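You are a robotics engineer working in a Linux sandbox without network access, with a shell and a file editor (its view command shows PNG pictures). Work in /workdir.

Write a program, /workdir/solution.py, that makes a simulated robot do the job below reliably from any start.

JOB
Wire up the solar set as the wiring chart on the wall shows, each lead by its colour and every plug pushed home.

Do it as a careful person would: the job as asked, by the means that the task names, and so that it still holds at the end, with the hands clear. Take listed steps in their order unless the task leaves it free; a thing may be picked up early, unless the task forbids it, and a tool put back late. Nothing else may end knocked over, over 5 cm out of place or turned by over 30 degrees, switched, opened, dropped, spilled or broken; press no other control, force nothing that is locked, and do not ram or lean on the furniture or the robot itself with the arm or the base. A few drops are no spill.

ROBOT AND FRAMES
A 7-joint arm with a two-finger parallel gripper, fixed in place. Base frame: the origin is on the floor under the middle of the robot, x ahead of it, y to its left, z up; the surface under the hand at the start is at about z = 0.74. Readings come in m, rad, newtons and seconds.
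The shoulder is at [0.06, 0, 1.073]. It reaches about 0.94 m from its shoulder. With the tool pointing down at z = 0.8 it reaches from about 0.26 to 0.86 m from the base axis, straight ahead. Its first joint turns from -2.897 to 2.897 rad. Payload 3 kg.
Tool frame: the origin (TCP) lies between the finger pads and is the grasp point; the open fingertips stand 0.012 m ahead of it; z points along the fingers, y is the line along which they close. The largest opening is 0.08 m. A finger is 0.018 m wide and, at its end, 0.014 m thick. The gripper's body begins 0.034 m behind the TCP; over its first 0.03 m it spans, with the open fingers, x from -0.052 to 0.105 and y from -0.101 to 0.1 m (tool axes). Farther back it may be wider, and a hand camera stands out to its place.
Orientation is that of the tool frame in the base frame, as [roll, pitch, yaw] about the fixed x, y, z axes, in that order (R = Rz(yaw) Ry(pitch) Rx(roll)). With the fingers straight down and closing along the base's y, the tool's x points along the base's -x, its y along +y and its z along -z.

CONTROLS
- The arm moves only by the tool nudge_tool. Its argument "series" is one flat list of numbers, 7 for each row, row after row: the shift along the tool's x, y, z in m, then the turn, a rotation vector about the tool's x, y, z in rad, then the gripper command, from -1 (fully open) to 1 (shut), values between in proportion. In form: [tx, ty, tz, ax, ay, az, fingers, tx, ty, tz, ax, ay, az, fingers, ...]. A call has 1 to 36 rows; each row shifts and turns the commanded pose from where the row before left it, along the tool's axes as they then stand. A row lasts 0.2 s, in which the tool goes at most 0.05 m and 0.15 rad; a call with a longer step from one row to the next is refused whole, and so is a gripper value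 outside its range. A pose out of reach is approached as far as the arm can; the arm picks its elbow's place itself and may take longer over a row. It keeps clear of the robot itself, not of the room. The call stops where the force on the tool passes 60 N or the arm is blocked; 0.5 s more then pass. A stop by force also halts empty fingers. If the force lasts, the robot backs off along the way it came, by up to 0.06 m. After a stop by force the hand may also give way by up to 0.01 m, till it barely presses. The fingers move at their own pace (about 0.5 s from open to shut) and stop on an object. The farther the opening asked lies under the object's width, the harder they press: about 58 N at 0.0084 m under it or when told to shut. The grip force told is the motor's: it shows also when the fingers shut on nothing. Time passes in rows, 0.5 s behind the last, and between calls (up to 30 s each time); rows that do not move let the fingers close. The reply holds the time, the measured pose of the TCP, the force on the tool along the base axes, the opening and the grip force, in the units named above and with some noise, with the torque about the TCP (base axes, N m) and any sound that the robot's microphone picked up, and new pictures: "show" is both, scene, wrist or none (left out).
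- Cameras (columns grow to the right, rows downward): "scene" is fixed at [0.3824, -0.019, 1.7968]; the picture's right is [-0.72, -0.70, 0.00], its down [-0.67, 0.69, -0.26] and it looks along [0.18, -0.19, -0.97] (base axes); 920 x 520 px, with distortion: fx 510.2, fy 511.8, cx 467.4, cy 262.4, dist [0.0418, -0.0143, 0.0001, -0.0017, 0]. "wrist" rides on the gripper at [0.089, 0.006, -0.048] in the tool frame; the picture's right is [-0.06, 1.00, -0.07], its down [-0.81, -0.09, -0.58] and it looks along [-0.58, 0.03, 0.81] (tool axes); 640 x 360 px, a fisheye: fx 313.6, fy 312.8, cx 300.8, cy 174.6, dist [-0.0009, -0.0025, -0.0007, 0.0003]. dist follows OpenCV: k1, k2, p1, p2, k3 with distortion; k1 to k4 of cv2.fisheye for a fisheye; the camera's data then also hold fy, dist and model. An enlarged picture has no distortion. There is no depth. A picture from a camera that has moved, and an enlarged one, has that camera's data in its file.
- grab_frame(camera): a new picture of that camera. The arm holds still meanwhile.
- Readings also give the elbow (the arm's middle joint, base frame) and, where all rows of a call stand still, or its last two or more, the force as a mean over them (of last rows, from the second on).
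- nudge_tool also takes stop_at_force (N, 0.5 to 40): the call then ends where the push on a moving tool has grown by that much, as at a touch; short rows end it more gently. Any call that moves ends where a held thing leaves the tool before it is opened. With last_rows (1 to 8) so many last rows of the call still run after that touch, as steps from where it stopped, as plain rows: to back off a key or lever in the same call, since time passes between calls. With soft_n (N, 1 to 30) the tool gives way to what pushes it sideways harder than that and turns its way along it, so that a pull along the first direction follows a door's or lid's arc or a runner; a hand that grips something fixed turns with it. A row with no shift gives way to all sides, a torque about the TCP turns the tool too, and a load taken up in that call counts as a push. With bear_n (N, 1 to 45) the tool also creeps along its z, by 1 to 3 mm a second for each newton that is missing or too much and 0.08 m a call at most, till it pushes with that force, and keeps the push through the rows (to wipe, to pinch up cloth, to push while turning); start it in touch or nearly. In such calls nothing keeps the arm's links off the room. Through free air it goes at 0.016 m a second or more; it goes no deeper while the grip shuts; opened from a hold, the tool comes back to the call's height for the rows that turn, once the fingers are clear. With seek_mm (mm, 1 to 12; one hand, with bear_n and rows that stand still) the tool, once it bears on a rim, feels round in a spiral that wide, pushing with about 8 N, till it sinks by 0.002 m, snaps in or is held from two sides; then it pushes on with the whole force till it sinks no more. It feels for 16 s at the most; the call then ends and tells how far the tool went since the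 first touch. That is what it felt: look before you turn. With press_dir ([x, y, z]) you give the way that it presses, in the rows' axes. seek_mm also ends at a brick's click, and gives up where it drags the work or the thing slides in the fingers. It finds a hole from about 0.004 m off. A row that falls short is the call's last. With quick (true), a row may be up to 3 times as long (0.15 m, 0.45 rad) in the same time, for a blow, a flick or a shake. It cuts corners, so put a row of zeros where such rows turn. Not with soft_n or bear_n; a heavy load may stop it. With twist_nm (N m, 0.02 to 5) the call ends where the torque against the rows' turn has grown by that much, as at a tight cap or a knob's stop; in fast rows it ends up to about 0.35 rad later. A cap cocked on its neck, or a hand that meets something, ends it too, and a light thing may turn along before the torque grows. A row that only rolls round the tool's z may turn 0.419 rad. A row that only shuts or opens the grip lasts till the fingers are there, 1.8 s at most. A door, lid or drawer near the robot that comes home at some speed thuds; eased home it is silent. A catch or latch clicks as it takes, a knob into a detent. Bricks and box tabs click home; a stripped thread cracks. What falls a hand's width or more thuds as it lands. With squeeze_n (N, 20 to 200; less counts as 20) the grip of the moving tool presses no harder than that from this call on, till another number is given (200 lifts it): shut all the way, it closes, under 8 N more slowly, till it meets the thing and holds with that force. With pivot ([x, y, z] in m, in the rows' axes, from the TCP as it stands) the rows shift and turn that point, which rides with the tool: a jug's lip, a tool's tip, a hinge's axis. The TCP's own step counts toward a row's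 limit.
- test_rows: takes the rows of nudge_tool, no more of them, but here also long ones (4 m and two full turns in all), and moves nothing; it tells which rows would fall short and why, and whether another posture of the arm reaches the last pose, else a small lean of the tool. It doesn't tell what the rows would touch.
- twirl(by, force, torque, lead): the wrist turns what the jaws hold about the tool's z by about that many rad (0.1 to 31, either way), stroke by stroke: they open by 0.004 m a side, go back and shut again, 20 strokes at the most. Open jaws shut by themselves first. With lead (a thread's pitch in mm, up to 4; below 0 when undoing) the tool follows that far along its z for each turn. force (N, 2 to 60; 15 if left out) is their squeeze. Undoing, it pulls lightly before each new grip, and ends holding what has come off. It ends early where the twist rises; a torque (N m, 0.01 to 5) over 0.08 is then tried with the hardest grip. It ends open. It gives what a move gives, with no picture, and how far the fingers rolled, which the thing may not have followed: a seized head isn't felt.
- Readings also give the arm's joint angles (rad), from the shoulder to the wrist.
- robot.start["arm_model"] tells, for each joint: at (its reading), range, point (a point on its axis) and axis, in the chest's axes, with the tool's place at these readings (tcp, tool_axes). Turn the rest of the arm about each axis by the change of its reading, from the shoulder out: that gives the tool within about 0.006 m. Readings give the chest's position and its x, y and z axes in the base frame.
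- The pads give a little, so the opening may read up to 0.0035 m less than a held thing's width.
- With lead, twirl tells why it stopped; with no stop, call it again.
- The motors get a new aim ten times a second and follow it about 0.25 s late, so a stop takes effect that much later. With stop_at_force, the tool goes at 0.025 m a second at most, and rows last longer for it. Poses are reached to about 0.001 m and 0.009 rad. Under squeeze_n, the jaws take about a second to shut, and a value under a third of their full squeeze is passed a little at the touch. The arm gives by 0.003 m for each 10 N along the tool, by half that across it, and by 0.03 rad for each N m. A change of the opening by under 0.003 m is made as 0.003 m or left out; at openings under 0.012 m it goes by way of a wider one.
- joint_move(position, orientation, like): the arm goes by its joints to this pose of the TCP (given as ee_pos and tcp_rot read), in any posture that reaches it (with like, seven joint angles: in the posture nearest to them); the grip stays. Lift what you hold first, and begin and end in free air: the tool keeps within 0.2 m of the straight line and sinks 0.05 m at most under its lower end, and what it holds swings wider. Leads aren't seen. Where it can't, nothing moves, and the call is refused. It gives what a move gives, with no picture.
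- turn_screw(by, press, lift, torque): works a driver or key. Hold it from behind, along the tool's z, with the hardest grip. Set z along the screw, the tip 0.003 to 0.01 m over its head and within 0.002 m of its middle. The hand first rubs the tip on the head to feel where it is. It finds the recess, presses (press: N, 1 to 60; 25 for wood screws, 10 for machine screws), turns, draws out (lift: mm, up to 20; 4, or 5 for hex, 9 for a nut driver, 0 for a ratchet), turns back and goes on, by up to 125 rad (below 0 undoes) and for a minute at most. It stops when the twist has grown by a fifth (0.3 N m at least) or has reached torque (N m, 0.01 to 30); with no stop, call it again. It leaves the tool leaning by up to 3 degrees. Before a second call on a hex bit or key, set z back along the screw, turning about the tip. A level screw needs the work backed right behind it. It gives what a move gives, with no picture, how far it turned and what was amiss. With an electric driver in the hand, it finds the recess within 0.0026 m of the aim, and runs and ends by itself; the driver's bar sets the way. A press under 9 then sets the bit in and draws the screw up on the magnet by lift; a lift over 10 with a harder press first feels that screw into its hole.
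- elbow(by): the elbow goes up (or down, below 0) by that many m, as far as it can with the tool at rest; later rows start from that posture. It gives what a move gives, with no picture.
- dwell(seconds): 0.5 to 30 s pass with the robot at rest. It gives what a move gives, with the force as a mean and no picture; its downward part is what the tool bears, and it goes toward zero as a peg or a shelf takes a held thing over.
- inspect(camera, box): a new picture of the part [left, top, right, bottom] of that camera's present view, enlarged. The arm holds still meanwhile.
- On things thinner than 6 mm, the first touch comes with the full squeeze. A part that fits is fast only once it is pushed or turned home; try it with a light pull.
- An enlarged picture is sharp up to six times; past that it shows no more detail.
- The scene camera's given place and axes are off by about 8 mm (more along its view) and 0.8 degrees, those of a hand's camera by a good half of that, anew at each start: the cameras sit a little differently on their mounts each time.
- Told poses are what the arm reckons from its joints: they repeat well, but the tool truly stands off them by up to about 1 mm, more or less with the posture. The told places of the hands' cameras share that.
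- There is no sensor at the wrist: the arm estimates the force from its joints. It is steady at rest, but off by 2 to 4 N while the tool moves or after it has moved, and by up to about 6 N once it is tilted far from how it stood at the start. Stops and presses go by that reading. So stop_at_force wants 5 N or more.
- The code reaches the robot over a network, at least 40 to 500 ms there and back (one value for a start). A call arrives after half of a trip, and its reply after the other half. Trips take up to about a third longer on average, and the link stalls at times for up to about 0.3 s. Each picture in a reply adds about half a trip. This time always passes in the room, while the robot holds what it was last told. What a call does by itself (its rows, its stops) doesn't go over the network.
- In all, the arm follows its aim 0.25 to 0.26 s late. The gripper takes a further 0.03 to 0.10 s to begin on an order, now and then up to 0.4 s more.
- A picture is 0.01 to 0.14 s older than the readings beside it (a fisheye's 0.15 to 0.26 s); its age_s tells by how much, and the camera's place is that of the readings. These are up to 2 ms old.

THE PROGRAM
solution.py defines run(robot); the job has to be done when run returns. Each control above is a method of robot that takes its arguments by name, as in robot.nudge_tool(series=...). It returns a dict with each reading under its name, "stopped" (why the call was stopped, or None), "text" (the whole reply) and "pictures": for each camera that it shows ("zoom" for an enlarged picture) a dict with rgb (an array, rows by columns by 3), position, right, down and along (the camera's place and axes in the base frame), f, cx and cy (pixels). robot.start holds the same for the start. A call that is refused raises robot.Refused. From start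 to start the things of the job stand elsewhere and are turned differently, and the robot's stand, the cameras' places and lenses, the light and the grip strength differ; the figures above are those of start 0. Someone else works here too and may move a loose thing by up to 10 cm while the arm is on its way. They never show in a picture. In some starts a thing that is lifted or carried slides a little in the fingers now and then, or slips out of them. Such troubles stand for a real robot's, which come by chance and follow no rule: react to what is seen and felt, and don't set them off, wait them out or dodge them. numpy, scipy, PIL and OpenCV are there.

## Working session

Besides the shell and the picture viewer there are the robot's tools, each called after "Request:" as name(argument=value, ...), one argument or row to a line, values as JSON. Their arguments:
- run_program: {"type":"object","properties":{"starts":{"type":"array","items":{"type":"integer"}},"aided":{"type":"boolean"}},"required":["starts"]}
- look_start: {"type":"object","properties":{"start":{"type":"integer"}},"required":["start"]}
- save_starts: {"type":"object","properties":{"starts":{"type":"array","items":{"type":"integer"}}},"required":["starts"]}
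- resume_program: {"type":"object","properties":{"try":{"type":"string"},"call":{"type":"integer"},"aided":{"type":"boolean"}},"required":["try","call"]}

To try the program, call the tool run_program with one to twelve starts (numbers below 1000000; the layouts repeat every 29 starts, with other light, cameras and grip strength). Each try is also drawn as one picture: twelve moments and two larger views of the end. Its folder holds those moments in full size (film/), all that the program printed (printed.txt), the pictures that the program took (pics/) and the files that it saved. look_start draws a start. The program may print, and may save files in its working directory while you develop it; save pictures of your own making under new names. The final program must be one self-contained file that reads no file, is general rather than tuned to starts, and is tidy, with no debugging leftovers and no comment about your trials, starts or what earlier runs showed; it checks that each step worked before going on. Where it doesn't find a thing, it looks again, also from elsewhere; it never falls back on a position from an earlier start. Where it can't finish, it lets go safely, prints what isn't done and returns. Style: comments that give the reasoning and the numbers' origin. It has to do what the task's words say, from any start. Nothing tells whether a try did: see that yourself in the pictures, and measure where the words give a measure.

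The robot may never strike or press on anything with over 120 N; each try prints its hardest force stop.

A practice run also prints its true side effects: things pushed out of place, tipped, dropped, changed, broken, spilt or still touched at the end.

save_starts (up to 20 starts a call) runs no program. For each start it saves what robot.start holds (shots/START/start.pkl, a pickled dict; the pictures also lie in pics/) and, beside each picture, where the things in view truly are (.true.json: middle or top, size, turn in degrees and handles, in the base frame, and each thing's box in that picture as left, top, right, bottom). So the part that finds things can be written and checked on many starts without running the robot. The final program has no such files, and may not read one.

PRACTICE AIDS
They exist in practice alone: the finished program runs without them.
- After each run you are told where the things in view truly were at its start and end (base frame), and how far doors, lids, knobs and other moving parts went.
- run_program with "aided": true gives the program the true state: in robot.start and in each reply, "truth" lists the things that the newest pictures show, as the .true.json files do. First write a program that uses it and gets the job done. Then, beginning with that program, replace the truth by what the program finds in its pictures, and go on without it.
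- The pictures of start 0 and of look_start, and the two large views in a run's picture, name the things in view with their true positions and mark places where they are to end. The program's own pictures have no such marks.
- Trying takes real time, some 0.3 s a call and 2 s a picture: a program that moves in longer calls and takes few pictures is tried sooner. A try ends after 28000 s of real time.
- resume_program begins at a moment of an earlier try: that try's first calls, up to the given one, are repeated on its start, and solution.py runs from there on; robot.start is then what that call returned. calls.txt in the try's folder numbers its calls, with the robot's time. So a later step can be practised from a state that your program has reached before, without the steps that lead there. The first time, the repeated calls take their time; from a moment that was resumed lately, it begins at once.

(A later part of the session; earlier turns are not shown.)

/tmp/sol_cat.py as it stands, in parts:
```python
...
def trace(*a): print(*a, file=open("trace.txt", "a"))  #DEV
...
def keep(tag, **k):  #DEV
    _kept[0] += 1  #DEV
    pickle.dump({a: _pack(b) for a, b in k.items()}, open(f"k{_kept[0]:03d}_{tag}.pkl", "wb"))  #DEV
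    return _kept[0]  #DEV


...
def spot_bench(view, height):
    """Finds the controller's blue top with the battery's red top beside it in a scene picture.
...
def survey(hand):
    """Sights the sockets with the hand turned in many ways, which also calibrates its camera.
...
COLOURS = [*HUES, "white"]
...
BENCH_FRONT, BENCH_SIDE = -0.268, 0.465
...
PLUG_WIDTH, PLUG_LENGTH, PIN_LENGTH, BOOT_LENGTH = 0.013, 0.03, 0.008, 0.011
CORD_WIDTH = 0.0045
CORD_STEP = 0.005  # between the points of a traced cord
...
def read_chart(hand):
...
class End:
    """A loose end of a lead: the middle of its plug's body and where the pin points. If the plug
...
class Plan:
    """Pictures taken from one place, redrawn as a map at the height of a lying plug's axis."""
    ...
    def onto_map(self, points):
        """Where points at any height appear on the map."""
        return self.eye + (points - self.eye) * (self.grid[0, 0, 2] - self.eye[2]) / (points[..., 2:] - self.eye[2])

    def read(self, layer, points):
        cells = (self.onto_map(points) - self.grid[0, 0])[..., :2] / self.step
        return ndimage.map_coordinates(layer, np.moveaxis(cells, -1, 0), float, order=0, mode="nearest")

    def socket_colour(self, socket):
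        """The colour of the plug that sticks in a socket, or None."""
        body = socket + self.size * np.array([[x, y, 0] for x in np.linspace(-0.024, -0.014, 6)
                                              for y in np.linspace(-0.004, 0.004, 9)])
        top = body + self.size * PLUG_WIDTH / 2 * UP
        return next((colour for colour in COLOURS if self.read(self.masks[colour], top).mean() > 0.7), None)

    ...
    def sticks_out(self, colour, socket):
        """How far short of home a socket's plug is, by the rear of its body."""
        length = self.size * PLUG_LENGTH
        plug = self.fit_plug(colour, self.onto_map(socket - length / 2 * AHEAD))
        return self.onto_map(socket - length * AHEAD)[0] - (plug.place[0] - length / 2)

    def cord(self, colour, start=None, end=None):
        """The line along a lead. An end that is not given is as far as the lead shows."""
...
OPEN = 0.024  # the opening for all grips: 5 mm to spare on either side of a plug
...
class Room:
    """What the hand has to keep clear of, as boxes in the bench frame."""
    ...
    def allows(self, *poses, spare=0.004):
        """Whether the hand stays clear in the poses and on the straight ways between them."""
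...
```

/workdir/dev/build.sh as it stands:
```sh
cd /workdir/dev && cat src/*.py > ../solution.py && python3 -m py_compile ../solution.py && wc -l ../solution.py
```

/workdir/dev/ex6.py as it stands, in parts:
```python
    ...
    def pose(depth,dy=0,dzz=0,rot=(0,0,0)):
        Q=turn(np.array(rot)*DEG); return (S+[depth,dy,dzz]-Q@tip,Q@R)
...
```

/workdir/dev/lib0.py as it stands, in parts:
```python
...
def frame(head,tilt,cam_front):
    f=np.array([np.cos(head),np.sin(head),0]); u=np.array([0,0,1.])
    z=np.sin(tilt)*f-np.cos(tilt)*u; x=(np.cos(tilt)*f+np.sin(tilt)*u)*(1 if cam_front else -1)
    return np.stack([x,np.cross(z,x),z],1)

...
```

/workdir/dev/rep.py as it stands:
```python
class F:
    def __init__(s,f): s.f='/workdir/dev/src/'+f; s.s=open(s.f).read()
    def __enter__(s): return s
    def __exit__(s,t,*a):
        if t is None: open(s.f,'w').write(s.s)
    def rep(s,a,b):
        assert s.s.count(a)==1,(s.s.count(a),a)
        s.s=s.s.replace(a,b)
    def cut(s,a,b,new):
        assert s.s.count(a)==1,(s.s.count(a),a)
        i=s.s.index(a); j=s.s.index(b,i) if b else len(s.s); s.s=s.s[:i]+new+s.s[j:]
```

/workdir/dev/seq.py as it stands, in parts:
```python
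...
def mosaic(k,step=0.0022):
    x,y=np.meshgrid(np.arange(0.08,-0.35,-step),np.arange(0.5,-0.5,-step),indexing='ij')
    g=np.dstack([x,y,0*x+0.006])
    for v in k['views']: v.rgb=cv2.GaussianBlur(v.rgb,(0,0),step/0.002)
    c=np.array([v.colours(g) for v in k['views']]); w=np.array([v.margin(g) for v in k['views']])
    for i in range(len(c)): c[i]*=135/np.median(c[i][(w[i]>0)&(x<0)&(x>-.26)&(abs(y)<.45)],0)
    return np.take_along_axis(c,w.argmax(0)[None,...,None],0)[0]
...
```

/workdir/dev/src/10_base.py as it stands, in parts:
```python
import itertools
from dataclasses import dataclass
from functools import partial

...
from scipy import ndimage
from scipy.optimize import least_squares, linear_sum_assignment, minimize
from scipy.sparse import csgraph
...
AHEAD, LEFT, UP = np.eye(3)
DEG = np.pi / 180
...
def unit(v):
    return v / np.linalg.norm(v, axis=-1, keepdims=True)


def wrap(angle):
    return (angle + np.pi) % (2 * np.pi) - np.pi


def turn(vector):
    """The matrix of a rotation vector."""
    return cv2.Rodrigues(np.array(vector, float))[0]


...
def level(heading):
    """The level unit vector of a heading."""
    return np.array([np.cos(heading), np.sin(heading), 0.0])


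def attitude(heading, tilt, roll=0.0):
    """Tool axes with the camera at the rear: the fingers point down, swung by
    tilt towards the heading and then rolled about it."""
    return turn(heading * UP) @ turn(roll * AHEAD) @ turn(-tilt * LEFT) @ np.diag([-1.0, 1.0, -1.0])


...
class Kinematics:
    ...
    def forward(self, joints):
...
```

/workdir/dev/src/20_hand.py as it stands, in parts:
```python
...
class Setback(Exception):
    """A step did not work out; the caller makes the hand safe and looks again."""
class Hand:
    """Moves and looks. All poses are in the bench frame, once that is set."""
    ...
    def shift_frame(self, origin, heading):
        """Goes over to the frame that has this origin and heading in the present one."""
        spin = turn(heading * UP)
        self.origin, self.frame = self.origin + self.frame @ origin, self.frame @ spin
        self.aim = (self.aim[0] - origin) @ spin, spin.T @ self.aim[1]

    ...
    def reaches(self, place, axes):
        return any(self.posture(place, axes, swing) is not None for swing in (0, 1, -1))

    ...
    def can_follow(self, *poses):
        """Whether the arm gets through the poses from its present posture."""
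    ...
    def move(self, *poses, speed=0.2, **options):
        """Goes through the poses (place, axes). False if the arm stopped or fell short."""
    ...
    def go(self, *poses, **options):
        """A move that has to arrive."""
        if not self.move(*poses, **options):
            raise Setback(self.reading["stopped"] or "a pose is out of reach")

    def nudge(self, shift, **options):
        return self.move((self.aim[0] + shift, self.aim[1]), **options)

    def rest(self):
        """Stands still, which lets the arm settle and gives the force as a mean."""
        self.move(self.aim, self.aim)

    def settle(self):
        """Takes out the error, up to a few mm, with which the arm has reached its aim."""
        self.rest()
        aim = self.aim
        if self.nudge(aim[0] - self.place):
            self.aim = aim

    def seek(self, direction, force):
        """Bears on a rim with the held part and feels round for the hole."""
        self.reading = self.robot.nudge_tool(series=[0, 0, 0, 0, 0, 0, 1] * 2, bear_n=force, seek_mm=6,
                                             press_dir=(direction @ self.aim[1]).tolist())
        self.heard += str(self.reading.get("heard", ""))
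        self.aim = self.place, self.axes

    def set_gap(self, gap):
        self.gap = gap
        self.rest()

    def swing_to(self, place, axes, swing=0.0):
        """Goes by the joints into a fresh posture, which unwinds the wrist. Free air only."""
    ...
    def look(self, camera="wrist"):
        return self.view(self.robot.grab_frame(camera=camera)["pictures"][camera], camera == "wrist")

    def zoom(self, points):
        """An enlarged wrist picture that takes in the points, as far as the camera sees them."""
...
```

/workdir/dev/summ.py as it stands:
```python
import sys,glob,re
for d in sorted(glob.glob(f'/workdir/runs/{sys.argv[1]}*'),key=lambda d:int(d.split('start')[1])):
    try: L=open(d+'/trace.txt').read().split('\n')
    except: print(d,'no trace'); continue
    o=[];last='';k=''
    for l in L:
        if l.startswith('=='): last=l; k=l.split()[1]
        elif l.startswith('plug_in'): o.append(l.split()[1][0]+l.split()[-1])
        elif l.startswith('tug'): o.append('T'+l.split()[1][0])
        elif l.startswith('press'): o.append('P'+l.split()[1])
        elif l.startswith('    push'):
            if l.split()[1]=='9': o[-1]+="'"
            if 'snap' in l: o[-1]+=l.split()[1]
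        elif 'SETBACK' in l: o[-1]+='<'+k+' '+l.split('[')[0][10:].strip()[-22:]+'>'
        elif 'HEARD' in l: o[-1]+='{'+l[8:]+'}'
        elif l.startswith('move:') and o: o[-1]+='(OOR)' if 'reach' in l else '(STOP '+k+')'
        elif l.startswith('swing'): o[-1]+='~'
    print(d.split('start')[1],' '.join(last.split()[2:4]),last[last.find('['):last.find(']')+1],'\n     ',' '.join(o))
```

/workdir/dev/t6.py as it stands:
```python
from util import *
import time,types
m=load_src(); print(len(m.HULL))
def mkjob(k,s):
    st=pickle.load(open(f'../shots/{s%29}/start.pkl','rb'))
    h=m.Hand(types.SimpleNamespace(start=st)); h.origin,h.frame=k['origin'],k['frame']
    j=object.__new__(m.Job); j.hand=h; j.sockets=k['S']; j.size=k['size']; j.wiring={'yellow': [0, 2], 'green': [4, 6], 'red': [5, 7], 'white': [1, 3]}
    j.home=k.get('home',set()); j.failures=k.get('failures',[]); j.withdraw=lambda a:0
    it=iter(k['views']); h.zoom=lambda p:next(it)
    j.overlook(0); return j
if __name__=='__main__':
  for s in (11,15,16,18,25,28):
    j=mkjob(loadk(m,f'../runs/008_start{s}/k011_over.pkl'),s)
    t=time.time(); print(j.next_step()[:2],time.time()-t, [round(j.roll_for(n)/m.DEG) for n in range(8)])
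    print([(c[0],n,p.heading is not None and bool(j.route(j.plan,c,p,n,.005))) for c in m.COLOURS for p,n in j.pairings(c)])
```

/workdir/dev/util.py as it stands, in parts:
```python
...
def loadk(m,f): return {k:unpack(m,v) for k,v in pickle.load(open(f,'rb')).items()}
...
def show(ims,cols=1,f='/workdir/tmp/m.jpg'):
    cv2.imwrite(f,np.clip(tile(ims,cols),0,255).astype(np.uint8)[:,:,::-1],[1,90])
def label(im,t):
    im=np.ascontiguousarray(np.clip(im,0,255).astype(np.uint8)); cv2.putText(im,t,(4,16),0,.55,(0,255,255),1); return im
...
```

```bash
cd /workdir/dev; cp -r src src_v1; python - <<'E'
from rep import F
with F('10_base.py') as f:
    f.rep("least_squares, linear_sum_assignment, minimize","least_squares")
    f.rep("import itertools\nfrom dataclasses","import itertools\nfrom collections import Counter\nfrom dataclasses")
with F('20_hand.py') as f:
    f.cut("    def seek(self","    def set_gap",'''    def lean(self, shift):
        """A small, slow step, and the mean force that is felt at its end."""
        self.go(*[(self.aim[0] + shift, self.aim[1])] * 3, speed=0.012)
        return self.force

''')
E
cat > src/60_job.py <<'E'


# ---------------------------------------------------------------- the job

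# At this tilt the block on the hand's front stays behind the plug's face and the camera above the bench.
TILT = 28 * DEG
GRIP_BACK = 0.029  # from the plug's face back to the TCP
GRIP_HEIGHT = 0.017  # of the TCP, with the fingertips just above the bench
CARRY_HEIGHT = 0.08  # the fingertips pass over the plugs in their sockets and the cords that hang from them
TRAVEL_HEIGHT = 0.3  # the hand passes over all devices
LOOK_DOWN = attitude(0, -15 * DEG)  # brings the bench under the camera into its picture
PAD_GIVE = 0.0013  # by this the opening reads less than a held plug's width
PINCH = 0.003  # the opening that holds a cord without wedging it into the pads
SNAG_FORCE = 12  # three times the force estimate's error in motion
FULL_PUSH = 45  # the tightest fits take 42 N
ARM_GIVE = 0.0003  # m for each N


def at_height(pose, height):
    return np.r_[pose[0][:2], height], pose[1]


class Job:
    """Looks, does one step and looks again, so that whatever slipped or was moved is seen anew."""

    def __init__(self, hand):
        self.hand = hand
        self.find_bench()
        self.sockets, self.size = survey(hand)
        self.wiring = read_chart(hand)
        trace("sockets", self.sockets.T * 1000, self.wiring, "frame", hand.origin, hand.frame[:2, 0])  #DEV
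        self.home = set()  # sockets whose plug was pushed home and has stayed there
        self.filled = {}  # socket: colour of the plug seen in it
        self.ends = {}  # colour: its loose ends, from left to right
        self.failures = []  # (colour, place) of grips that came to nothing
        self.cleared = Counter()  # socket: how often plugs were moved out of the way for it
        self.plan = self.room = None

    def find_bench(self):
        hand = self.hand
        view = hand.view(hand.robot.start["pictures"]["scene"], on_wrist=False)
        hand.go(at_height(hand.aim, max(hand.place[2], 1.14)))  # 0.4 m above the work
        for aside in (0, 0.25, -0.5, 0):  # the arm may hide the bench from the scene camera
            score, origin, heading = spot_bench(view, 0.74)
            if score > 1.2:
                hand.shift_frame(origin, heading)
                return self.withdraw()
            hand.nudge(aside * LEFT)
            view = hand.look("scene")
        raise Setback("the solar set was not found")

    def rise(self):
        """Takes the empty hand up and away from the devices, feeling for a cord that has caught on it."""
        hand = self.hand
        for gap in (PINCH, 2 * OPEN, PINCH):
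            if hand.place[2] > TRAVEL_HEIGHT - 0.01:
                return
            risen = at_height(hand.aim, max(hand.place[2], 0.12))
            # Close to the shoulder the wrist runs out of bend, unless the hand leans anew as it rises.
            tops = [(np.array([min(hand.place[0], -0.12), hand.place[1], TRAVEL_HEIGHT]), hand.axes @ turn(lean * DEG * LEFT))
                    for lean in (0, -20, 20)]
            hand.move(risen, next((top for top in tops if hand.can_follow(risen, top)), tops[0]), stop_at_force=SNAG_FORCE)
            if not hand.reading["stopped"]:
                return
            trace("  CAUGHT", hand.place, hand.force)  #DEV
            keep("caught", view=hand.look())  #DEV
            hand.move(at_height(risen, CARRY_HEIGHT), stop_at_force=SNAG_FORCE)
            hand.set_gap(gap)  # a slack cord slips off a moving finger
        raise Setback("the hand is caught in a cord")

    def withdraw(self, aside=0.0):
        """Takes the empty hand to where it overlooks the bench."""
        hand = self.hand
        self.rise()
        lookout = np.array([-0.25, aside, 0.42]), LOOK_DOWN
        if not hand.swing_to(*lookout):
            hand.move(lookout, speed=0.1)
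        hand.rest()

    # ------------------------------------------------------------ looking

    def overlook(self, aside):
        self.withdraw(aside)
        views = [self.hand.zoom(np.array([[-0.34, y, 0], [0.03, y, 0], [-0.2, y + 0.18, 0], [-0.2, y - 0.18, 0]]))
                 for y in (0.31, 0, -0.31)]
        self.plan = Plan(views, self.size, (-0.35, -BENCH_SIDE), (0.04, BENCH_SIDE), 0.001)
        self.filled = {n: colour for n, socket in enumerate(self.sockets) if (colour := self.plan.socket_colour(socket))}
        self.ends = {colour: self.loose_ends(colour) for colour in COLOURS}
        self.room = Room(self.sockets, self.size, self.filled)
        n = keep("over", views=views, size=self.size, S=self.sockets, home=self.home, failures=self.failures, cleared=self.cleared, origin=self.hand.origin, frame=self.hand.frame, mount=self.hand.mount_error)  #DEV
        trace(f"\n== k{n} t={self.hand.reading['time_s']:.0f}", "".join((self.filled[i][0].upper() if i in self.home else self.filled[i][0]) if i in self.filled else "?" if i in self.home else "." for i in range(8)), "out", [round(float(self.plan.sticks_out(c, self.sockets[i])) * 1000) for i, c in self.filled.items()], " ".join(c[0] + "(%d,%d" % tuple(p.place[:2] * 1000) + (")" if p.heading is None else ",%d,%.2f)" % (p.heading / DEG, p.misfit)) for c, v in self.ends.items() for p in v))  #DEV

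    def anchors(self, colour):
        """The middles of a lead's plugs that are in sockets."""
        return [self.sockets[n] - PLUG_LENGTH / 2 * AHEAD for n, seen in self.filled.items() if seen == colour]

    def loose_ends(self, colour):
        fixed = [self.plan.onto_map(anchor) for anchor in self.anchors(colour)]
        count = len(self.open_sockets(colour))
        if count == 0:
            return []
        ends = [plug for plug in self.plan.plugs(colour)
                if all(np.linalg.norm(plug.place - place) > 0.015 for place in fixed)][:count]
        if len(ends) < count:
            line = self.plan.cord(colour, next(iter(fixed + [end.place for end in ends]), None))
            if line is not None:
                ends += [End(line[-1]), End(line[0])][:count - len(ends)]
        # Left and right are told 0.06 m behind the plugs, as these may lie crossed.
        return sorted(ends, key=lambda end: 0.06 * np.sin(end.heading or 0) - end.place[1])

    def open_sockets(self, colour):
        return [n for n in self.wiring[colour] if n not in self.filled]

    def close_up(self, spot):
        """A fine map round a spot, from as nearly overhead as the wall allows."""
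        hand = self.hand
        shoulder = (hand.kinematics.points[0] - hand.origin) @ hand.frame
        reach = np.array([min(spot[0] + 0.07, -0.08), np.clip(spot[1], -0.33, 0.33)]) - shoulder[:2]
        reach *= min(1, 0.69 / np.linalg.norm(reach))  # farther out the elbow is nearly straight
        hand.go((np.r_[shoulder[:2] + reach, TRAVEL_HEIGHT], attitude(0, -8 * DEG)))
        hand.rest()
        view = hand.zoom(spot + 0.06 * np.array([AHEAD, -AHEAD, LEFT, -LEFT]))
        keep("close", view=view, size=self.size, spot=spot)  #DEV
        return Plan([view], self.size, spot - 0.06, spot + 0.06, 0.0005)

    # ------------------------------------------------------------ planning a plug's way to its socket

    def failed_at(self, colour, place):
        return sum(c == colour and np.linalg.norm((p - place)[:2]) < 0.015 for c, p in self.failures)

    def fingers_fit(self, plan, colour, pose, spare, span=0.023):
        """Whether the open fingers come down on bare bench, with no other lead between them."""
        place, axes = pose
        tip = np.r_[(place + 0.01 * axes[:, 2])[:2], CORD_WIDTH]
        along, across = np.mgrid[-1:1:13j, -1:1:37j] * np.reshape([0.007 + spare, span + spare], (2, 1, 1))
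        points = tip + along[..., None] * np.cross(axes[:, 1], UP) + across[..., None] * axes[:, 1]
        return not any(plan.read(mask, points[abs(across) > OPEN / 2 + 0.002] if other == colour else points).any()
                       for other, mask in plan.masks.items())

    def grip_on(self, plug):
        place = plug.place + (self.size * PLUG_LENGTH / 2 - GRIP_BACK) * level(plug.heading)
        return at_height((place, attitude(plug.heading, TILT)), GRIP_HEIGHT)

    def cornered(self, end, spare=0.005):
        """Whether a plug is hidden, or lies where the hand has no room or reach to take it for plugging in."""
        return end.heading is None or not (self.room.allows(self.grip_on(end), spare=spare)
                                           and self.hand.reaches(*self.grip_on(end)))

    def home_pose(self, number, roll, back=0.0, above=0.011):
        """The hand's pose with its plug so far back from home. The TCP is so far above the
        plug's axis, and may be rolled about it, as the pin is round."""
        return self.sockets[number] + above * turn(roll * AHEAD) @ UP - (GRIP_BACK + back) * AHEAD, attitude(0, TILT, roll)

    def roll_for(self, number):
        """The least roll with which the arm can push into a socket."""
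        for roll in np.array([0, -12, 12, -24, 24]) * DEG:
            if self.hand.reaches(*self.home_pose(number, roll, -0.02)):
                return roll
        return 0.0

    def route(self, plan, colour, plug, number, spare):
        """Clear poses from the grip on a plug to just before a socket, or None."""
        if self.cornered(plug, spare) or not self.fingers_fit(plan, colour, grip := self.grip_on(plug), spare):
            return None
        roll = self.roll_for(number)
        # On a long way the lead is dragged along, which is done well away from the other plugs.
        far = abs(plug.place[1] - self.sockets[number, 1]) > 0.2
        for back in (0.13, 0.17) if far else (0.05, 0.1, 0.15):
            poses = [grip, at_height(grip, CARRY_HEIGHT), at_height(self.home_pose(number, roll, back), CARRY_HEIGHT),
                     self.home_pose(number, roll, 0.02)]
            if self.room.allows(*poses, spare=spare):
                return poses
        return None

    # ------------------------------------------------------------ planning a tug

    def free_space(self, colour, points):
        """How far the points are from the other leads."""
        others = np.any([mask for other, mask in self.plan.masks.items() if other != colour], 0)
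        return self.plan.read(ndimage.distance_transform_edt(~others), points) * self.plan.step

    def shade(self, number, points):
        """How deep the points lie in the area that a socket's cord will bar to the fingers: 0.04 m round
        the 0.15 m for which it hangs in the air. Between sockets close together it never comes down."""
        pair = self.sockets[next(pair for pair in self.wiring.values() if number in pair), 1]
        span = pair if np.ptp(pair) < 0.2 else self.sockets[[number], 1]
        return 0.04 - np.hypot(np.maximum(abs(points[..., 1] - span.mean()) - np.ptp(span) / 2, 0),
                               np.maximum(-0.15 - points[..., 0], 0))

    def tug_goals(self, colour, end, number, line, index, avoid):
        """Where the cord's point of that index had best be drawn, the best first: places, each with
        the plug as it will lie then. The shade of the sockets to avoid is no place for it."""
        spot, length = line[index], CORD_STEP * index
        stiff = end.heading is not None and length < 0.06  # so short an end turns with the hand
        x, y, heading = (axis.ravel() for axis in np.meshgrid(
            np.arange(-0.23, -0.09, 0.015), np.arange(-0.36, 0.37, 0.01), np.array([-70, -35, 0, 35, 70]) * DEG if stiff else 0))
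        goals = np.c_[x, y, np.full_like(x, spot[2])]
        if not stiff:  # a longer one trails behind
            heading = np.arctan2(*(line[0] - goals).T[1::-1])
        pointing = np.c_[np.cos(heading), np.sin(heading), 0 * x]
        plugs = goals + length * pointing
        drawn = np.linalg.norm(plugs - line[0], axis=1) if stiff else np.linalg.norm(line[0] - goals, axis=1) - length
        way = np.linalg.norm(goals - spot, axis=1)

        # Drawn far by its middle, a lead folds up; and one that is plugged in must keep some slack.
        allowed = (drawn > 0.02) & (way < (0.25 if stiff else 0.17))
        for anchor in self.anchors(colour):
            allowed &= np.linalg.norm(goals - anchor, axis=1) < CORD_STEP * (len(line) - index) - 0.05

        # The merit is in metres. The plug should come to lie mid-bench with room for both fingers, ...
        aside = np.cross(pointing, UP)
        needed = np.array([plugs + 0.01 * pointing, *(plugs - 0.01 * pointing + side * aside for side in (-0.018, 0.018))])
        merit = 6 * np.minimum(self.free_space(colour, needed).min(0), 0.025)
        merit -= 3 * np.maximum(abs(plugs[:, :2] - [-0.16, 0]) - [0.06, 0.33], 0).sum(1)
        merit -= 5 * np.max([0 * x, *(self.shade(n, plugs) + 0.015 for n in avoid)], 0)
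        # ... after a short tug, towards its socket, that really moves it; a hidden one may be far in.
        merit += 2 * np.minimum(drawn, 0.12 if end.heading is None else 0.04)
        merit -= 0.5 * way + 0.2 * abs(plugs[:, 1] - self.sockets[number, 1])
        # Its cord should bend little, stay on the bench and make no loop round the other end.
        merit += 0.03 * (pointing * (AHEAD + unit(goals - line[min(index + 25, len(line) - 1)]))).sum(1)
        merit -= 2 * np.maximum(BENCH_FRONT - (goals - 0.06 * pointing)[:, 0], 0)
        side = 1 if number == self.wiring[colour][0] else -1
        merit -= 2 * np.clip(0.08 - side * (plugs[:, 1] - line[-1, 1]), 0, 0.1)
        return [(goals[n], End(plugs[n], heading[n])) for n in np.argsort(-merit) if allowed[n]][:20]

    def tug_grips(self, colour, end, line):
        """The grips on a lead that there is room for, from its end on: index along
        the line, the way to the end from there, and the hand's heading and tilt."""
        near, far = range(1, min(12, len(line) - 3), 2), range(13, len(line) - 3, 2)
        # A plug's body is three cords tall, so for that the fingers may stand on other cords.
        on_cords = [] if end.heading is None else [(1, OPEN / 2), (0, OPEN / 2)]
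        for index, span in [(n, 0.023) for n in near] + on_cords + [(n, 0.023) for n in far]:
            spot = line[index]
            if spot[0] < BENCH_FRONT + 0.004 or self.failed_at(colour, spot) > (index < 3):
                continue
            on_body = end.heading is not None and index < 3
            outward = end.heading if on_body else np.arctan2(*(line[max(index - 2, 0)] - line[index + 2])[1::-1])
            for skew, tilt in itertools.product(np.array([0, 180, 25, -25, 205, 155]) * DEG, (10 * DEG, TILT)):
                heading = wrap(outward + skew)
                grip = at_height((spot - 0.004 * level(heading), attitude(heading, tilt)), GRIP_HEIGHT)
                if (abs(heading) < 125 * DEG and self.fingers_fit(self.plan, colour, grip, 0.004, span)
                        and self.room.allows(grip, spare=0.007) and self.hand.reaches(*grip)):
                    yield index, outward, heading, tilt, grip

    def tug_route(self, colour, end, number, avoid):
        """Poses that draw an end into the open, or None."""
        others = [*map(self.plan.onto_map, self.anchors(colour)), *(e.place for e in self.ends[colour] if e is not end)]
        line = self.plan.cord(colour, end.place, next(iter(others), None))
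        if line is None:
            return None
        for index, outward, heading, tilt, grip in self.tug_grips(colour, end, line):
            limit = (100 if index < 12 else 35) * DEG  # a long end would be slung round
            for place, plug in self.tug_goals(colour, end, number, line, index, avoid):
                swing = np.clip(wrap(plug.heading - outward), -limit, limit)
                goal = at_height((place, attitude(np.clip(heading + swing, -110 * DEG, 110 * DEG), tilt)), GRIP_HEIGHT)
                poses = [grip, at_height(grip, CARRY_HEIGHT), at_height(goal, CARRY_HEIGHT), goal]
                if self.room.allows(*poses) and self.hand.reaches(*goal):
                    trace("tug", colour, "end", line[0, :2].round(3), "index", index, "spot", line[index, :2].round(3), "goal", place[:2], (np.array([outward, heading, tilt, swing]) / DEG).round(), "avoid", avoid)  #DEV
                    return poses
        return None

    # ------------------------------------------------------------ choosing the next step

    def pairings(self, colour):
        """Which ends may go to which sockets now. Left goes to left, and neither end is taken
        past the other, since that would twist the lead into a loop."""
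        pairs = list(zip(self.ends[colour], self.open_sockets(colour)))
        if len(pairs) < 2:
            return pairs
        (left, left_socket), (right, right_socket) = pairs
        room = self.sockets[left_socket, 1] - right.place[1], left.place[1] - self.sockets[right_socket, 1]
        return [pair for pair, apart in zip(pairs, room) if apart >= min(0.07, max(room))]

    def cost(self, colour, end, number):
        """Leads that lie by their sockets come first, and one that is begun is finished. Those that
        cross over are laid on top, but their cornered plugs are got out while all still lies flat."""
        way = abs(end.place[1] - self.sockets[number, 1])
        if len(self.ends[colour]) == 2:
            way += -0.5 if way > 0.2 and not self.filled and self.cornered(end) else 0.3
        return way + 0.05 * sum(c == colour for c, _ in self.failures)

    def next_step(self):
        """The best thing to do now: the lead's colour, where it is taken, and the action. Or None."""
        for number, colour in self.filled.items():
            if number not in self.home and self.failed_at(colour, self.sockets[number]) < 3:
                return colour, self.sockets[number], partial(self.press, colour, number)
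        order = sorted(((colour, *pair) for colour in COLOURS for pair in self.pairings(colour)),
                       key=lambda task: self.cost(*task))

        def tug_step(rank):
            colour = order[rank][0]
            poses = self.tug_route(*order[rank], avoid=[n for other, _, n in order[:rank] if other != colour])
            return poses and (colour, poses[0][0], partial(self.tug, poses))

        for rank, (colour, end, number) in enumerate(order):
            if self.failed_at(colour, end.place) or not self.route(self.plan, colour, end, number, spare=0.005):
                if step := tug_step(rank):
                    return step
                continue
            for later in range(rank + 1, len(order)):  # a plug that this cord would cover is moved away first
                other, other_end, _ = order[later]
                if (other != colour and self.cleared[number] < 2 and self.shade(number, other_end.place) > 0
                        and (step := tug_step(later))):
                    self.cleared[number] += 1
                    trace("clear")  #DEV
                    return step
            return colour, end.place, partial(self.plug_in, colour, end, number)
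        return None

    # ------------------------------------------------------------ acting

    def come_down(self, poses):
        """Brings the open hand to just above the first pose, in a posture that gets through all of them."""
        hand = self.hand
        hand.gap = OPEN
        place, axes = poses[0]
        above = [at_height(poses[0], height) for height in (0.24, place[2] + 0.085, place[2] + 0.03)]
        perch = np.array([-0.2, 0.7 * place[1], 0.38]), axes
        for swing in (None, 0, 1, -1):
            if swing is not None:
                trace("swing", swing)  #DEV
                hand.move((perch[0], hand.aim[1]))
                hand.swing_to(*perch, swing)
            if self.room.allows(hand.aim, *above) and hand.can_follow(*above, *poses):
                hand.go(*above[:2], speed=0.15)
                return hand.go(above[2], speed=0.05)
        raise Setback("the arm cannot follow the way")

    def touch_down(self, grip, spare):
        """Feels for the bench with the fingertips and lifts them just clear. They may stand higher by the spare."""
        hand = self.hand
        if hand.move(at_height(grip, GRIP_HEIGHT + 0.003), speed=0.015, stop_at_force=7):
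            hand.move(at_height(grip, GRIP_HEIGHT - 0.008), speed=0.004, stop_at_force=6)
        if hand.place[2] > GRIP_HEIGHT + spare:
            raise Setback("the hand came down on something")
        hand.nudge(0.0008 * UP)

    def tug(self, poses):
        hand = self.hand
        self.come_down(poses)
        self.touch_down(poses[0], spare=0.007)
        hand.set_gap(PINCH)
        trace("  tug grip", hand.place, hand.opening, hand.reading["grip_force"])  #DEV
        hand.go(*poses[1:3], stop_at_force=SNAG_FORCE)
        trace("  tug end", hand.opening, hand.reading["grip_force"])  #DEV
        self.let_go()

    def plug_in(self, colour, end, number):
        hand = self.hand
        trace("plug_in", colour, end.place[:2], round(end.heading / DEG), "->", number)  #DEV
        plan = self.close_up(end.place)
        plugs = [plug for plug in plan.plugs(colour) if np.linalg.norm(plug.place - end.place) < 0.025]
        poses = plugs and self.route(plan, colour, plugs[0], number, spare=0.002)
        trace("  close", [((p.place - end.place)[:2].round(4) * 1000, round((p.heading - end.heading) / DEG), round(float(p.misfit), 2)) for p in plugs])  #DEV
        if not poses:
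            raise Setback("seen from close by, the plug cannot be taken")
        roll = self.roll_for(number)
        self.come_down([*poses, self.home_pose(number, roll, -0.015)])
        self.touch_down(poses[0], spare=0.003)
        hand.set_gap(0)
        back = (poses[0][0] - hand.place) @ level(plugs[0].heading)
        above = hand.place[2] - (hand.opening + PAD_GIVE) / 2  # a square body is as tall as it is wide
        trace("  grip", ((hand.place - poses[0][0]) * 1000).round(1), "open", round((hand.opening - self.size * PLUG_WIDTH) * 1000, 1), "roll", round(roll / DEG), hand.reading["joint angles"])  #DEV
        self.check_grip()
        hand.go(*poses[1:3], self.home_pose(number, roll, 0.02, above), stop_at_force=SNAG_FORCE)
        self.check_grip()
        self.held()  #DEV
        self.insert(colour, number, *self.home_pose(number, roll, back, above))

    def held(self):  #DEV
        hand = self.hand  #DEV
        keep("held", view=hand.zoom(hand.place + np.array([[0, .025, .015], [0, -.025, -.035]]) @ attitude(0, TILT) @ hand.axes.T), place=hand.place, axes=hand.axes, size=self.size)  #DEV

    def check_grip(self):
        # A body that its cord has rolled onto an edge is up to a fifth wider.
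        if not 0.88 < (self.hand.opening + PAD_GIVE) / (self.size * PLUG_WIDTH) < 1.25:
            raise Setback("the fingers do not hold the plug's body")

    def push(self, home):
        """Pushes the held plug in steps of about 7 N, till it snaps home or gets no farther. The arm
        also gives sideways under the load, which would jam the pin, so the aim yields to that force.
        False if the pin has only met the socket's rim."""
        hand = self.hand
        if hand.heard not in ("", "snap"): trace("  HEARD", hand.heard)  #DEV
        hand.heard = ""
        step = 0.002 * AHEAD
        unloaded = hand.lean(step * (hand.place[0] < home[0] - PIN_LENGTH))
        depths, full = [], 0
        log = []  #DEV
        while len(depths) < 30 and full < 3 and "snap" not in hand.heard:
            force = hand.lean(step) - unloaded
            load, sideways, depth = -force[0], force * [0, 1, 1], hand.place[0] - home[0]
            log.append("%.1f:%d/%d" % (depth * 1000, load, np.linalg.norm(sideways)))  #DEV
            if depth > 0.006:  # the plug slides in the fingers
                break
            if load > 5 or depths:
                depths.append(depth)
                full += load > FULL_PUSH
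                if load > 22 and depth < -0.55 * PIN_LENGTH and depth - depths[0] < 0.001:
                    trace("    push rim", ((hand.place - home) * 1000).round(1), *log)  #DEV
                    return False
                step = ARM_GIVE * sideways + AHEAD * (0 if load > FULL_PUSH else 0.002 if np.linalg.norm(sideways) < 3 else 0.0007)
        trace("    push", hand.heard or "stuck", max(int(x.split(":")[1].split("/")[0]) for x in log), ((hand.place - home) * 1000).round(1), *log)  #DEV
        return True

    def insert(self, colour, number, home, axes):
        hand = self.hand
        # The socket's mouth takes the pin from 1.6 mm off, so seven aims cover 3 mm all round.
        ring = [0.0022 * turn(angle * DEG * AHEAD) @ UP for angle in (180, 0, 120, 300, 240, 60)]
        for offset in (0 * UP, *ring):
            hand.go((home + offset - (PIN_LENGTH + 0.006) * AHEAD, axes), speed=0.01)
            hand.settle()
            if self.push(home):
                break
            hand.move((hand.place - 0.005 * AHEAD, axes), speed=0.015)
        if "snap" in hand.heard:
            return self.leave_home(number)
        self.take_back(colour, home)

    def press(self, colour, number):
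        """Takes hold of a plug that sticks in its socket but is not known to be home, and pushes it."""
        hand = self.hand
        trace("press", number)  #DEV
        home, axes = self.home_pose(number, self.roll_for(number))
        grip = home - np.clip(self.plan.sticks_out(colour, self.sockets[number]), 0, PIN_LENGTH) * AHEAD, axes
        self.come_down([grip, (home + 0.015 * AHEAD, axes)])
        hand.go(grip, speed=0.015, stop_at_force=7)
        hand.settle()
        hand.set_gap(0)
        self.check_grip()
        self.push(home)
        if "snap" in hand.heard:
            return self.leave_home(number)
        self.take_back(colour, home)

    def leave_home(self, number):
        """Takes the push off before the fingers open, so that the hand does not spring forward."""
        hand = self.hand
        hand.move((hand.place, hand.aim[1]), speed=0.02)
        hand.set_gap(OPEN)
        self.home.add(number)

    def take_back(self, colour, home):
        """Brings a plug that will not go home over a free spot. Set down, it lies level for a new grip."""
        hand = self.hand
        hand.move((hand.place, hand.aim[1]), (np.r_[home[0] - 0.035, hand.place[1:]], hand.aim[1]), speed=0.01)
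        spots = np.array([[x, home[1] + y, 0] for x in (-0.11, -0.14, -0.17) for y in (0, 0.03, -0.03)])
        spot = spots[np.minimum(self.free_space(colour, spots + 0.01 * AHEAD), 0.04).argmax()]
        hand.move(at_height((spot, attitude(0, TILT)), CARRY_HEIGHT), stop_at_force=SNAG_FORCE)
        raise Setback("the plug did not go home")

    def let_go(self):
        """Sets down whatever is held."""
        hand = self.hand
        if hand.gap < OPEN and hand.opening > 0.0005:
            while not self.room.allows(at_height(hand.aim, GRIP_HEIGHT), spare=0) and hand.place[0] > -0.2:
                if not hand.nudge(-0.02 * AHEAD, stop_at_force=SNAG_FORCE):
                    break
            hand.move(at_height(hand.aim, GRIP_HEIGHT + 0.002), speed=0.02, stop_at_force=6)
        hand.set_gap(OPEN)

    def work(self):
        for _ in range(45):  # three times the steps that the job takes
            step = None
            for aside in (0, 0.15, -0.15):  # what is missed from one place is looked for from others
                self.overlook(aside)
                if aside < 0:
                    self.home &= set(self.filled)
                if self.home <= set(self.filled) and (len(self.home) == len(self.sockets) or (step := self.next_step())):
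                    break
            if step is None:
                return
            colour, place, action = step
            try:
                action()
            except Setback as setback:
                trace("  SETBACK", setback, self.hand.place, self.hand.force, self.hand.opening)  #DEV
                self.failures.append((colour, place))
                self.let_go()
            if self.hand.heard not in ("", "snap"): trace("  HEARD", self.hand.heard); self.hand.heard = ""  #DEV
        self.overlook(0)


def run(robot):
    job = Job(Hand(robot))
    job.work()
    print("home", len(job.home), "fails", len(job.failures))
E
python - <<'E'
import re
s=open('/workdir/dev/summ.py').read()
s=s.replace("""            if l.split()[1]=='9': o[-1]+="'"
            if 'snap' in l: o[-1]+=l.split()[1]""","""            w=l.split(); o[-1]+='o' if w[1]=='rim' else "'"+w[2] if 'snap' in w[1] else '!'+w[2]""")
s=s.replace("        elif l.startswith('swing')","        elif l.startswith('clear'): o[-1]='C'+o[-1][1:]\n        elif 'CAUGHT' in l: o[-1]+='(CAUGHT '+k+')'\n        elif l.startswith('swing')")
s=s.replace("o.append('T'+l.split()[1][0])","o.append('T'+l.split()[1][0]+l.split('index')[1].split()[0])")
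open('/workdir/dev/summ.py','w').write(s)
s=open('/workdir/dev/t6.py').read()
s=s.replace("j.withdraw=lambda a:0","j.withdraw=lambda a:0; j.cleared=k.get('cleared',m.Counter())").replace("; print(len(m.HULL))","")
s=s[:s.index("if __name__")]+'''if __name__=='__main__':
  import seq
  ims=[]
  for a in sys.argv[1:]:
    r,n=a.split(':'); k=loadk(m,f'../runs/{r}/k{int(n):03d}_over.pkl')
    j=mkjob(k,int(r.split('start')[1]))
    t=time.time(); st=j.next_step(); print('   ->',a,st and (st[0],st[2].func.__name__,st[2].args[-1] if len(st[2].args)>1 else ''),round(time.time()-t,1))
    im=label(seq.mosaic(k),a[9:]); px=lambda p:(int((0.5-p[1])/0.0022),int((0.08-p[0])/0.0022))
    if st:
        cv2.circle(im,px(st[1]),6,(255,0,255),1)
        if st[2].func.__name__=='tug':
            P=st[2].args[0]; cv2.arrowedLine(im,px(P[0][0]),px(P[-1][0]),(0,0,255),1)
            for p,R in (P[0],P[-1]): cv2.line(im,px(p+R[:,1]*.026),px(p-R[:,1]*.026),(0,0,0),1)
    ims.append(im)
  show(ims,4)
'''
open('/workdir/dev/t6.py','w').write(s)
E
sh build.sh; python t6.py 015_start{0,8,11,15,16,18,23,25,28}:11 015_start15:{31,42} 015_start23:{30,34,42} 015_start28:{15,29,31} 015_start8:{27,36} 015_start0:{29,33,38,39,43} | grep -v "^==\|^$" | cut -c1-170
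```

```text
1171 ../solution.py
   -> 015_start0:11 ('yellow', 'plug_in', 2) 0.0
   -> 015_start8:11 ('red', 'plug_in', 7) 0.1
tug white end [-0.024 -0.131] index 1 spot [-0.029 -0.13 ] goal [-0.11 -0.12] [-21.   4.  28.  21.] avoid []
   -> 015_start11:11 ('white', 'tug', '') 0.0
tug green end [-0.072  0.197] index 1 spot [-0.072  0.192] goal [-0.11  0.14] [ 71.  46.  28. -71.] avoid []
   -> 015_start15:11 ('green', 'tug', '') 0.0
   -> 015_start16:11 ('red', 'plug_in', 5) 0.0
   -> 015_start18:11 ('red', 'plug_in', 7) 0.0
tug green end [0.009 0.098] index 13 spot [-0.05   0.119] goal [-0.17  0.14] [-46. -21.  28.  33.] avoid []
   -> 015_start23:11 ('green', 'tug', '') 0.1
tug red end [-0.1   -0.383] index 23 spot [-0.213 -0.392] goal [-0.215 -0.27 ] [-17. -42.  28. -28.] avoid []
   -> 015_start25:11 ('red', 'tug', '') 0.1
tug white end [-0.012 -0.127] index 5 spot [-0.032 -0.113] goal [-0.125 -0.06 ] [-35. -10.  28.  70.] avoid []
   -> 015_start28:11 ('white', 'tug', '') 0.1
tug white end [-0.062 -0.083] index 47 spot [-0.173 -0.204] goal [-0.23 -0.33] [112. -43.  28. -35.] avoid []
   -> 015_start15:31 ('white', 'tug', '') 0.1
tug white end [-0.038 -0.125] index 3 spot [-0.052 -0.12 ] goal [-0.095 -0.12 ] [-27.  -2.  28.  27.] avoid []
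   -> 015_start15:42 ('white', 'tug', '') 0.1
tug green end [0.009 0.098] index 13 spot [-0.05   0.119] goal [-0.17  0.14] [-46. -21.  28.  33.] avoid []
   -> 015_start23:30 ('green', 'tug', '') 0.1
tug white end [-0.145 -0.077] index 1 spot [-0.147 -0.072] goal [-0.125  0.   ] [-58. 122.  10.  23.] avoid []
   -> 015_start23:34 ('white', 'tug', '') 0.0
tug green end [0.009 0.098] index 31 spot [-0.089  0.2  ] goal [-0.185  0.34 ] [-71. -71.  10.  20.] avoid []
   -> 015_start23:42 ('green', 'tug', '') 0.1
   -> 015_start28:15 ('yellow', 'plug_in', 2) 0.0
tug green end [-0.06   0.103] index 1 spot [-0.065  0.102] goal [-0.11  0.11] [ 21.  -4.  10. -21.] avoid []
   -> 015_start28:29 ('green', 'tug', '') 0.0
tug white end [-0.205  0.07 ] index 1 spot [-0.2    0.069] goal [-0.215  0.19 ] [173.  -7.  10. 100.] avoid []
   -> 015_start28:31 ('white', 'tug', '') 0.0
tug green end [-0.122  0.089] index 3 spot [-0.135  0.096] goal [-0.125  0.02 ] [-39. -39.  10.   4.] avoid []
   -> 015_start8:27 ('green', 'tug', '') 0.0
tug white end [-0.157 -0.143] index 1 spot [-0.158 -0.148] goal [-0.155 -0.19 ] [ 63.  63.  10. -63.] avoid []
   -> 015_start8:36 ('white', 'tug', '') 0.0
tug green end [-0.1    0.149] index 1 spot [-0.101  0.144] goal [-0.11  0.11] [ 62.  37.  28. -62.] avoid []
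   -> 015_start0:29 ('green', 'tug', '') 0.1
tug white end [-0.138 -0.081] index 9 spot [-0.17  -0.051] goal [-0.14  0.01] [-67. -67.  10.  32.] avoid []
   -> 015_start0:33 ('white', 'tug', '') 0.1
tug green end [-0.1    0.147] index 15 spot [-0.147  0.094] goal [-0.23 -0.04] [ 6.  6. 10. 35.] avoid []
   -> 015_start0:38 ('green', 'tug', '') 0.1
   -> 015_start0:39 ('green', 'plug_in', 6) 0.0
tug green end [-0.168  0.077] index 11 spot [-0.17   0.022] goal [-0.155 -0.01 ] [ 78.  78.  10. -78.] avoid []
   -> 015_start0:43 ('green', 'tug', '') 0.0
```

View /workdir/tmp/m.jpg

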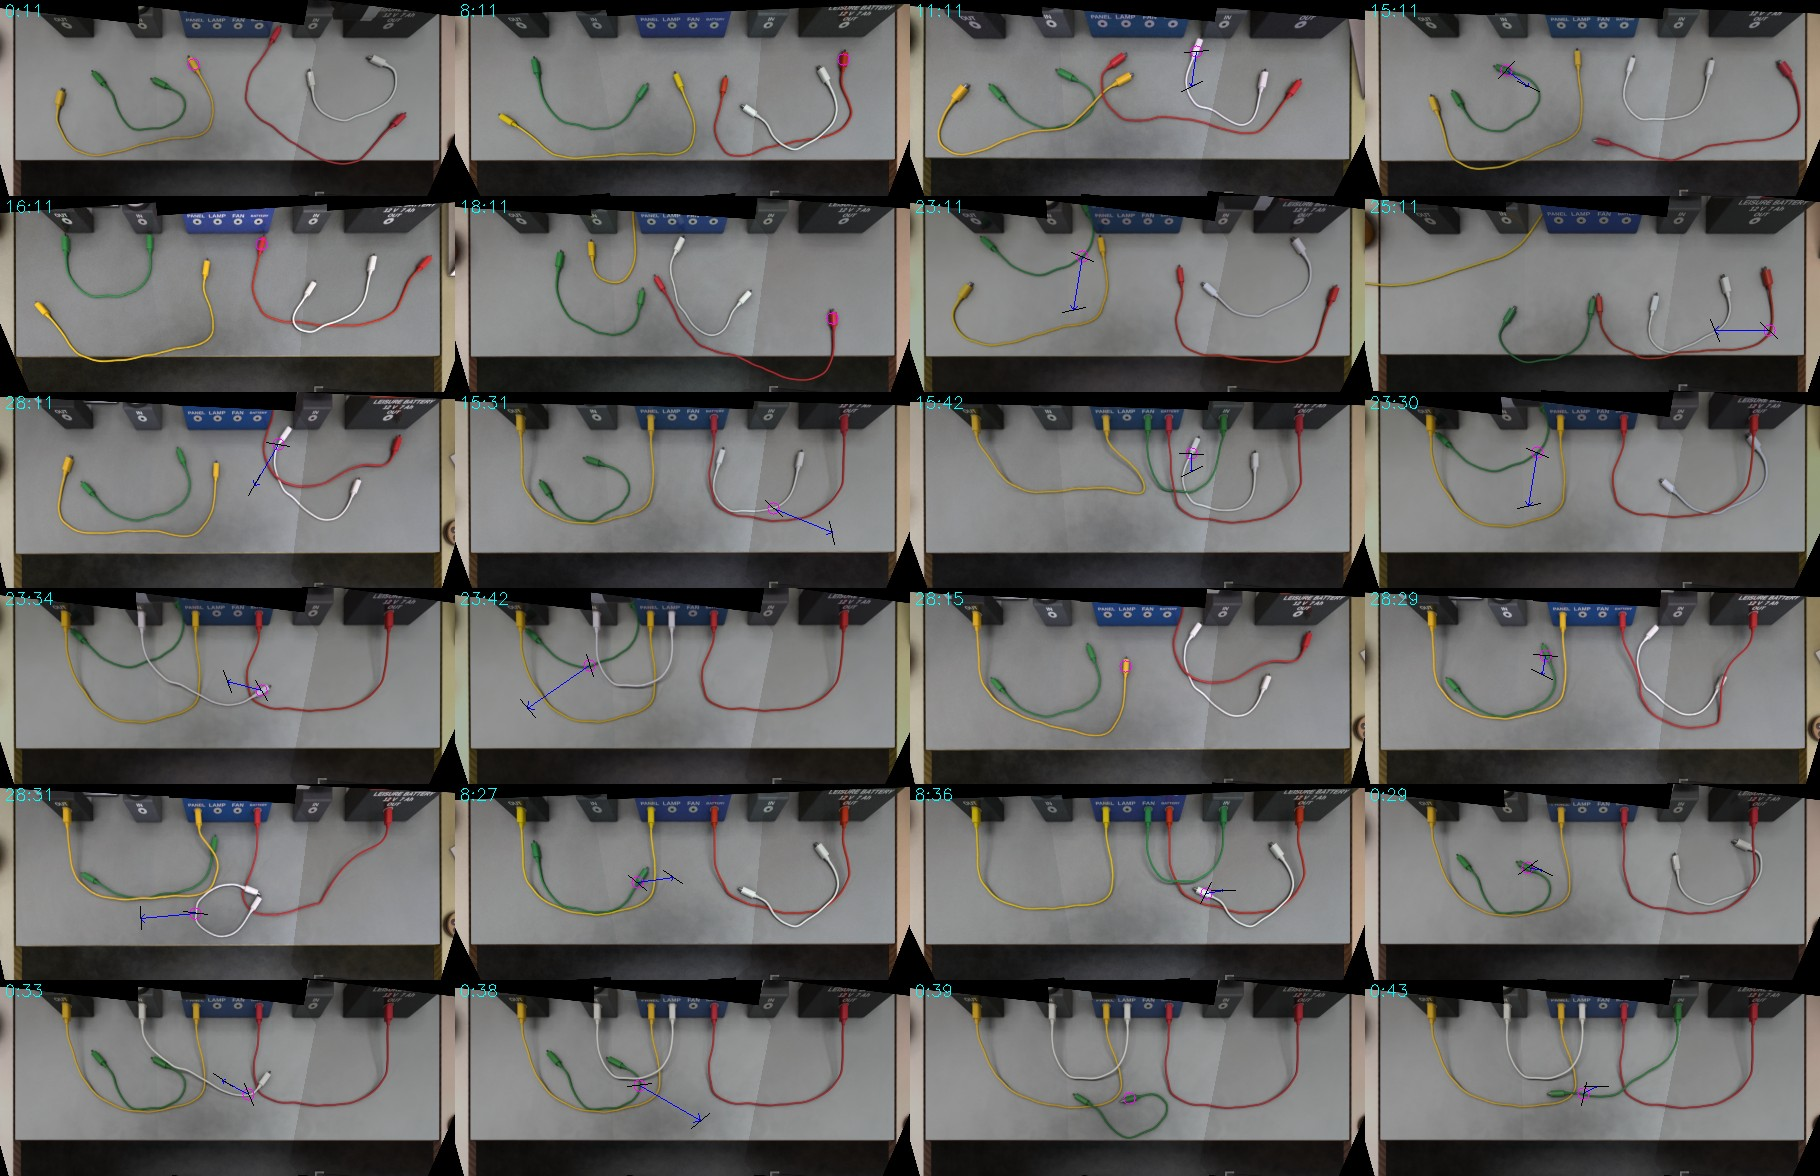

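```bash
cd /workdir/dev; python - <<'E'
from rep import F
with F('60_job.py') as f:
    f.rep("""index along
        the line, the way to the end from there, and the hand's heading and tilt.""","""index along the line, where
        the end points once the pads have aligned it, the hand's heading and tilt, and its pose.""")
    f.rep("yield index, outward, heading, tilt, grip","yield index, heading + np.pi * (np.cos(skew) < 0), heading, tilt, grip")
    f.rep("""                goal = at_height((place, attitude(np.clip(heading + swing, -110 * DEG, 110 * DEG), tilt)), GRIP_HEIGHT)
""","""                goal = at_height((place, attitude(heading + swing, tilt)), GRIP_HEIGHT)
""")
    f.rep("if self.room.allows(*poses) and self.hand.reaches(*goal):","if abs(heading + swing) < 125 * DEG and self.room.allows(*poses) and self.hand.reaches(*goal):")
E
sh build.sh; python t6.py 015_start23:34 015_start15:31 015_start0:29| grep -v "^==\|^$" | cut -c1-170
```

```text
1171 ../solution.py
tug white end [-0.145 -0.077] index 1 spot [-0.147 -0.072] goal [-0.155  0.   ] [302. 122.  10. -12.] avoid []
   -> 015_start23:34 ('white', 'tug', '') 0.0
tug white end [-0.062 -0.083] index 47 spot [-0.173 -0.204] goal [-0.23 -0.33] [137. -43.  28. -35.] avoid []
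   -> 015_start15:31 ('white', 'tug', '') 0.1
tug green end [-0.1    0.149] index 1 spot [-0.101  0.144] goal [-0.11  0.11] [ 37.  37.  28. -37.] avoid []
   -> 015_start0:29 ('green', 'tug', '') 0.1
```

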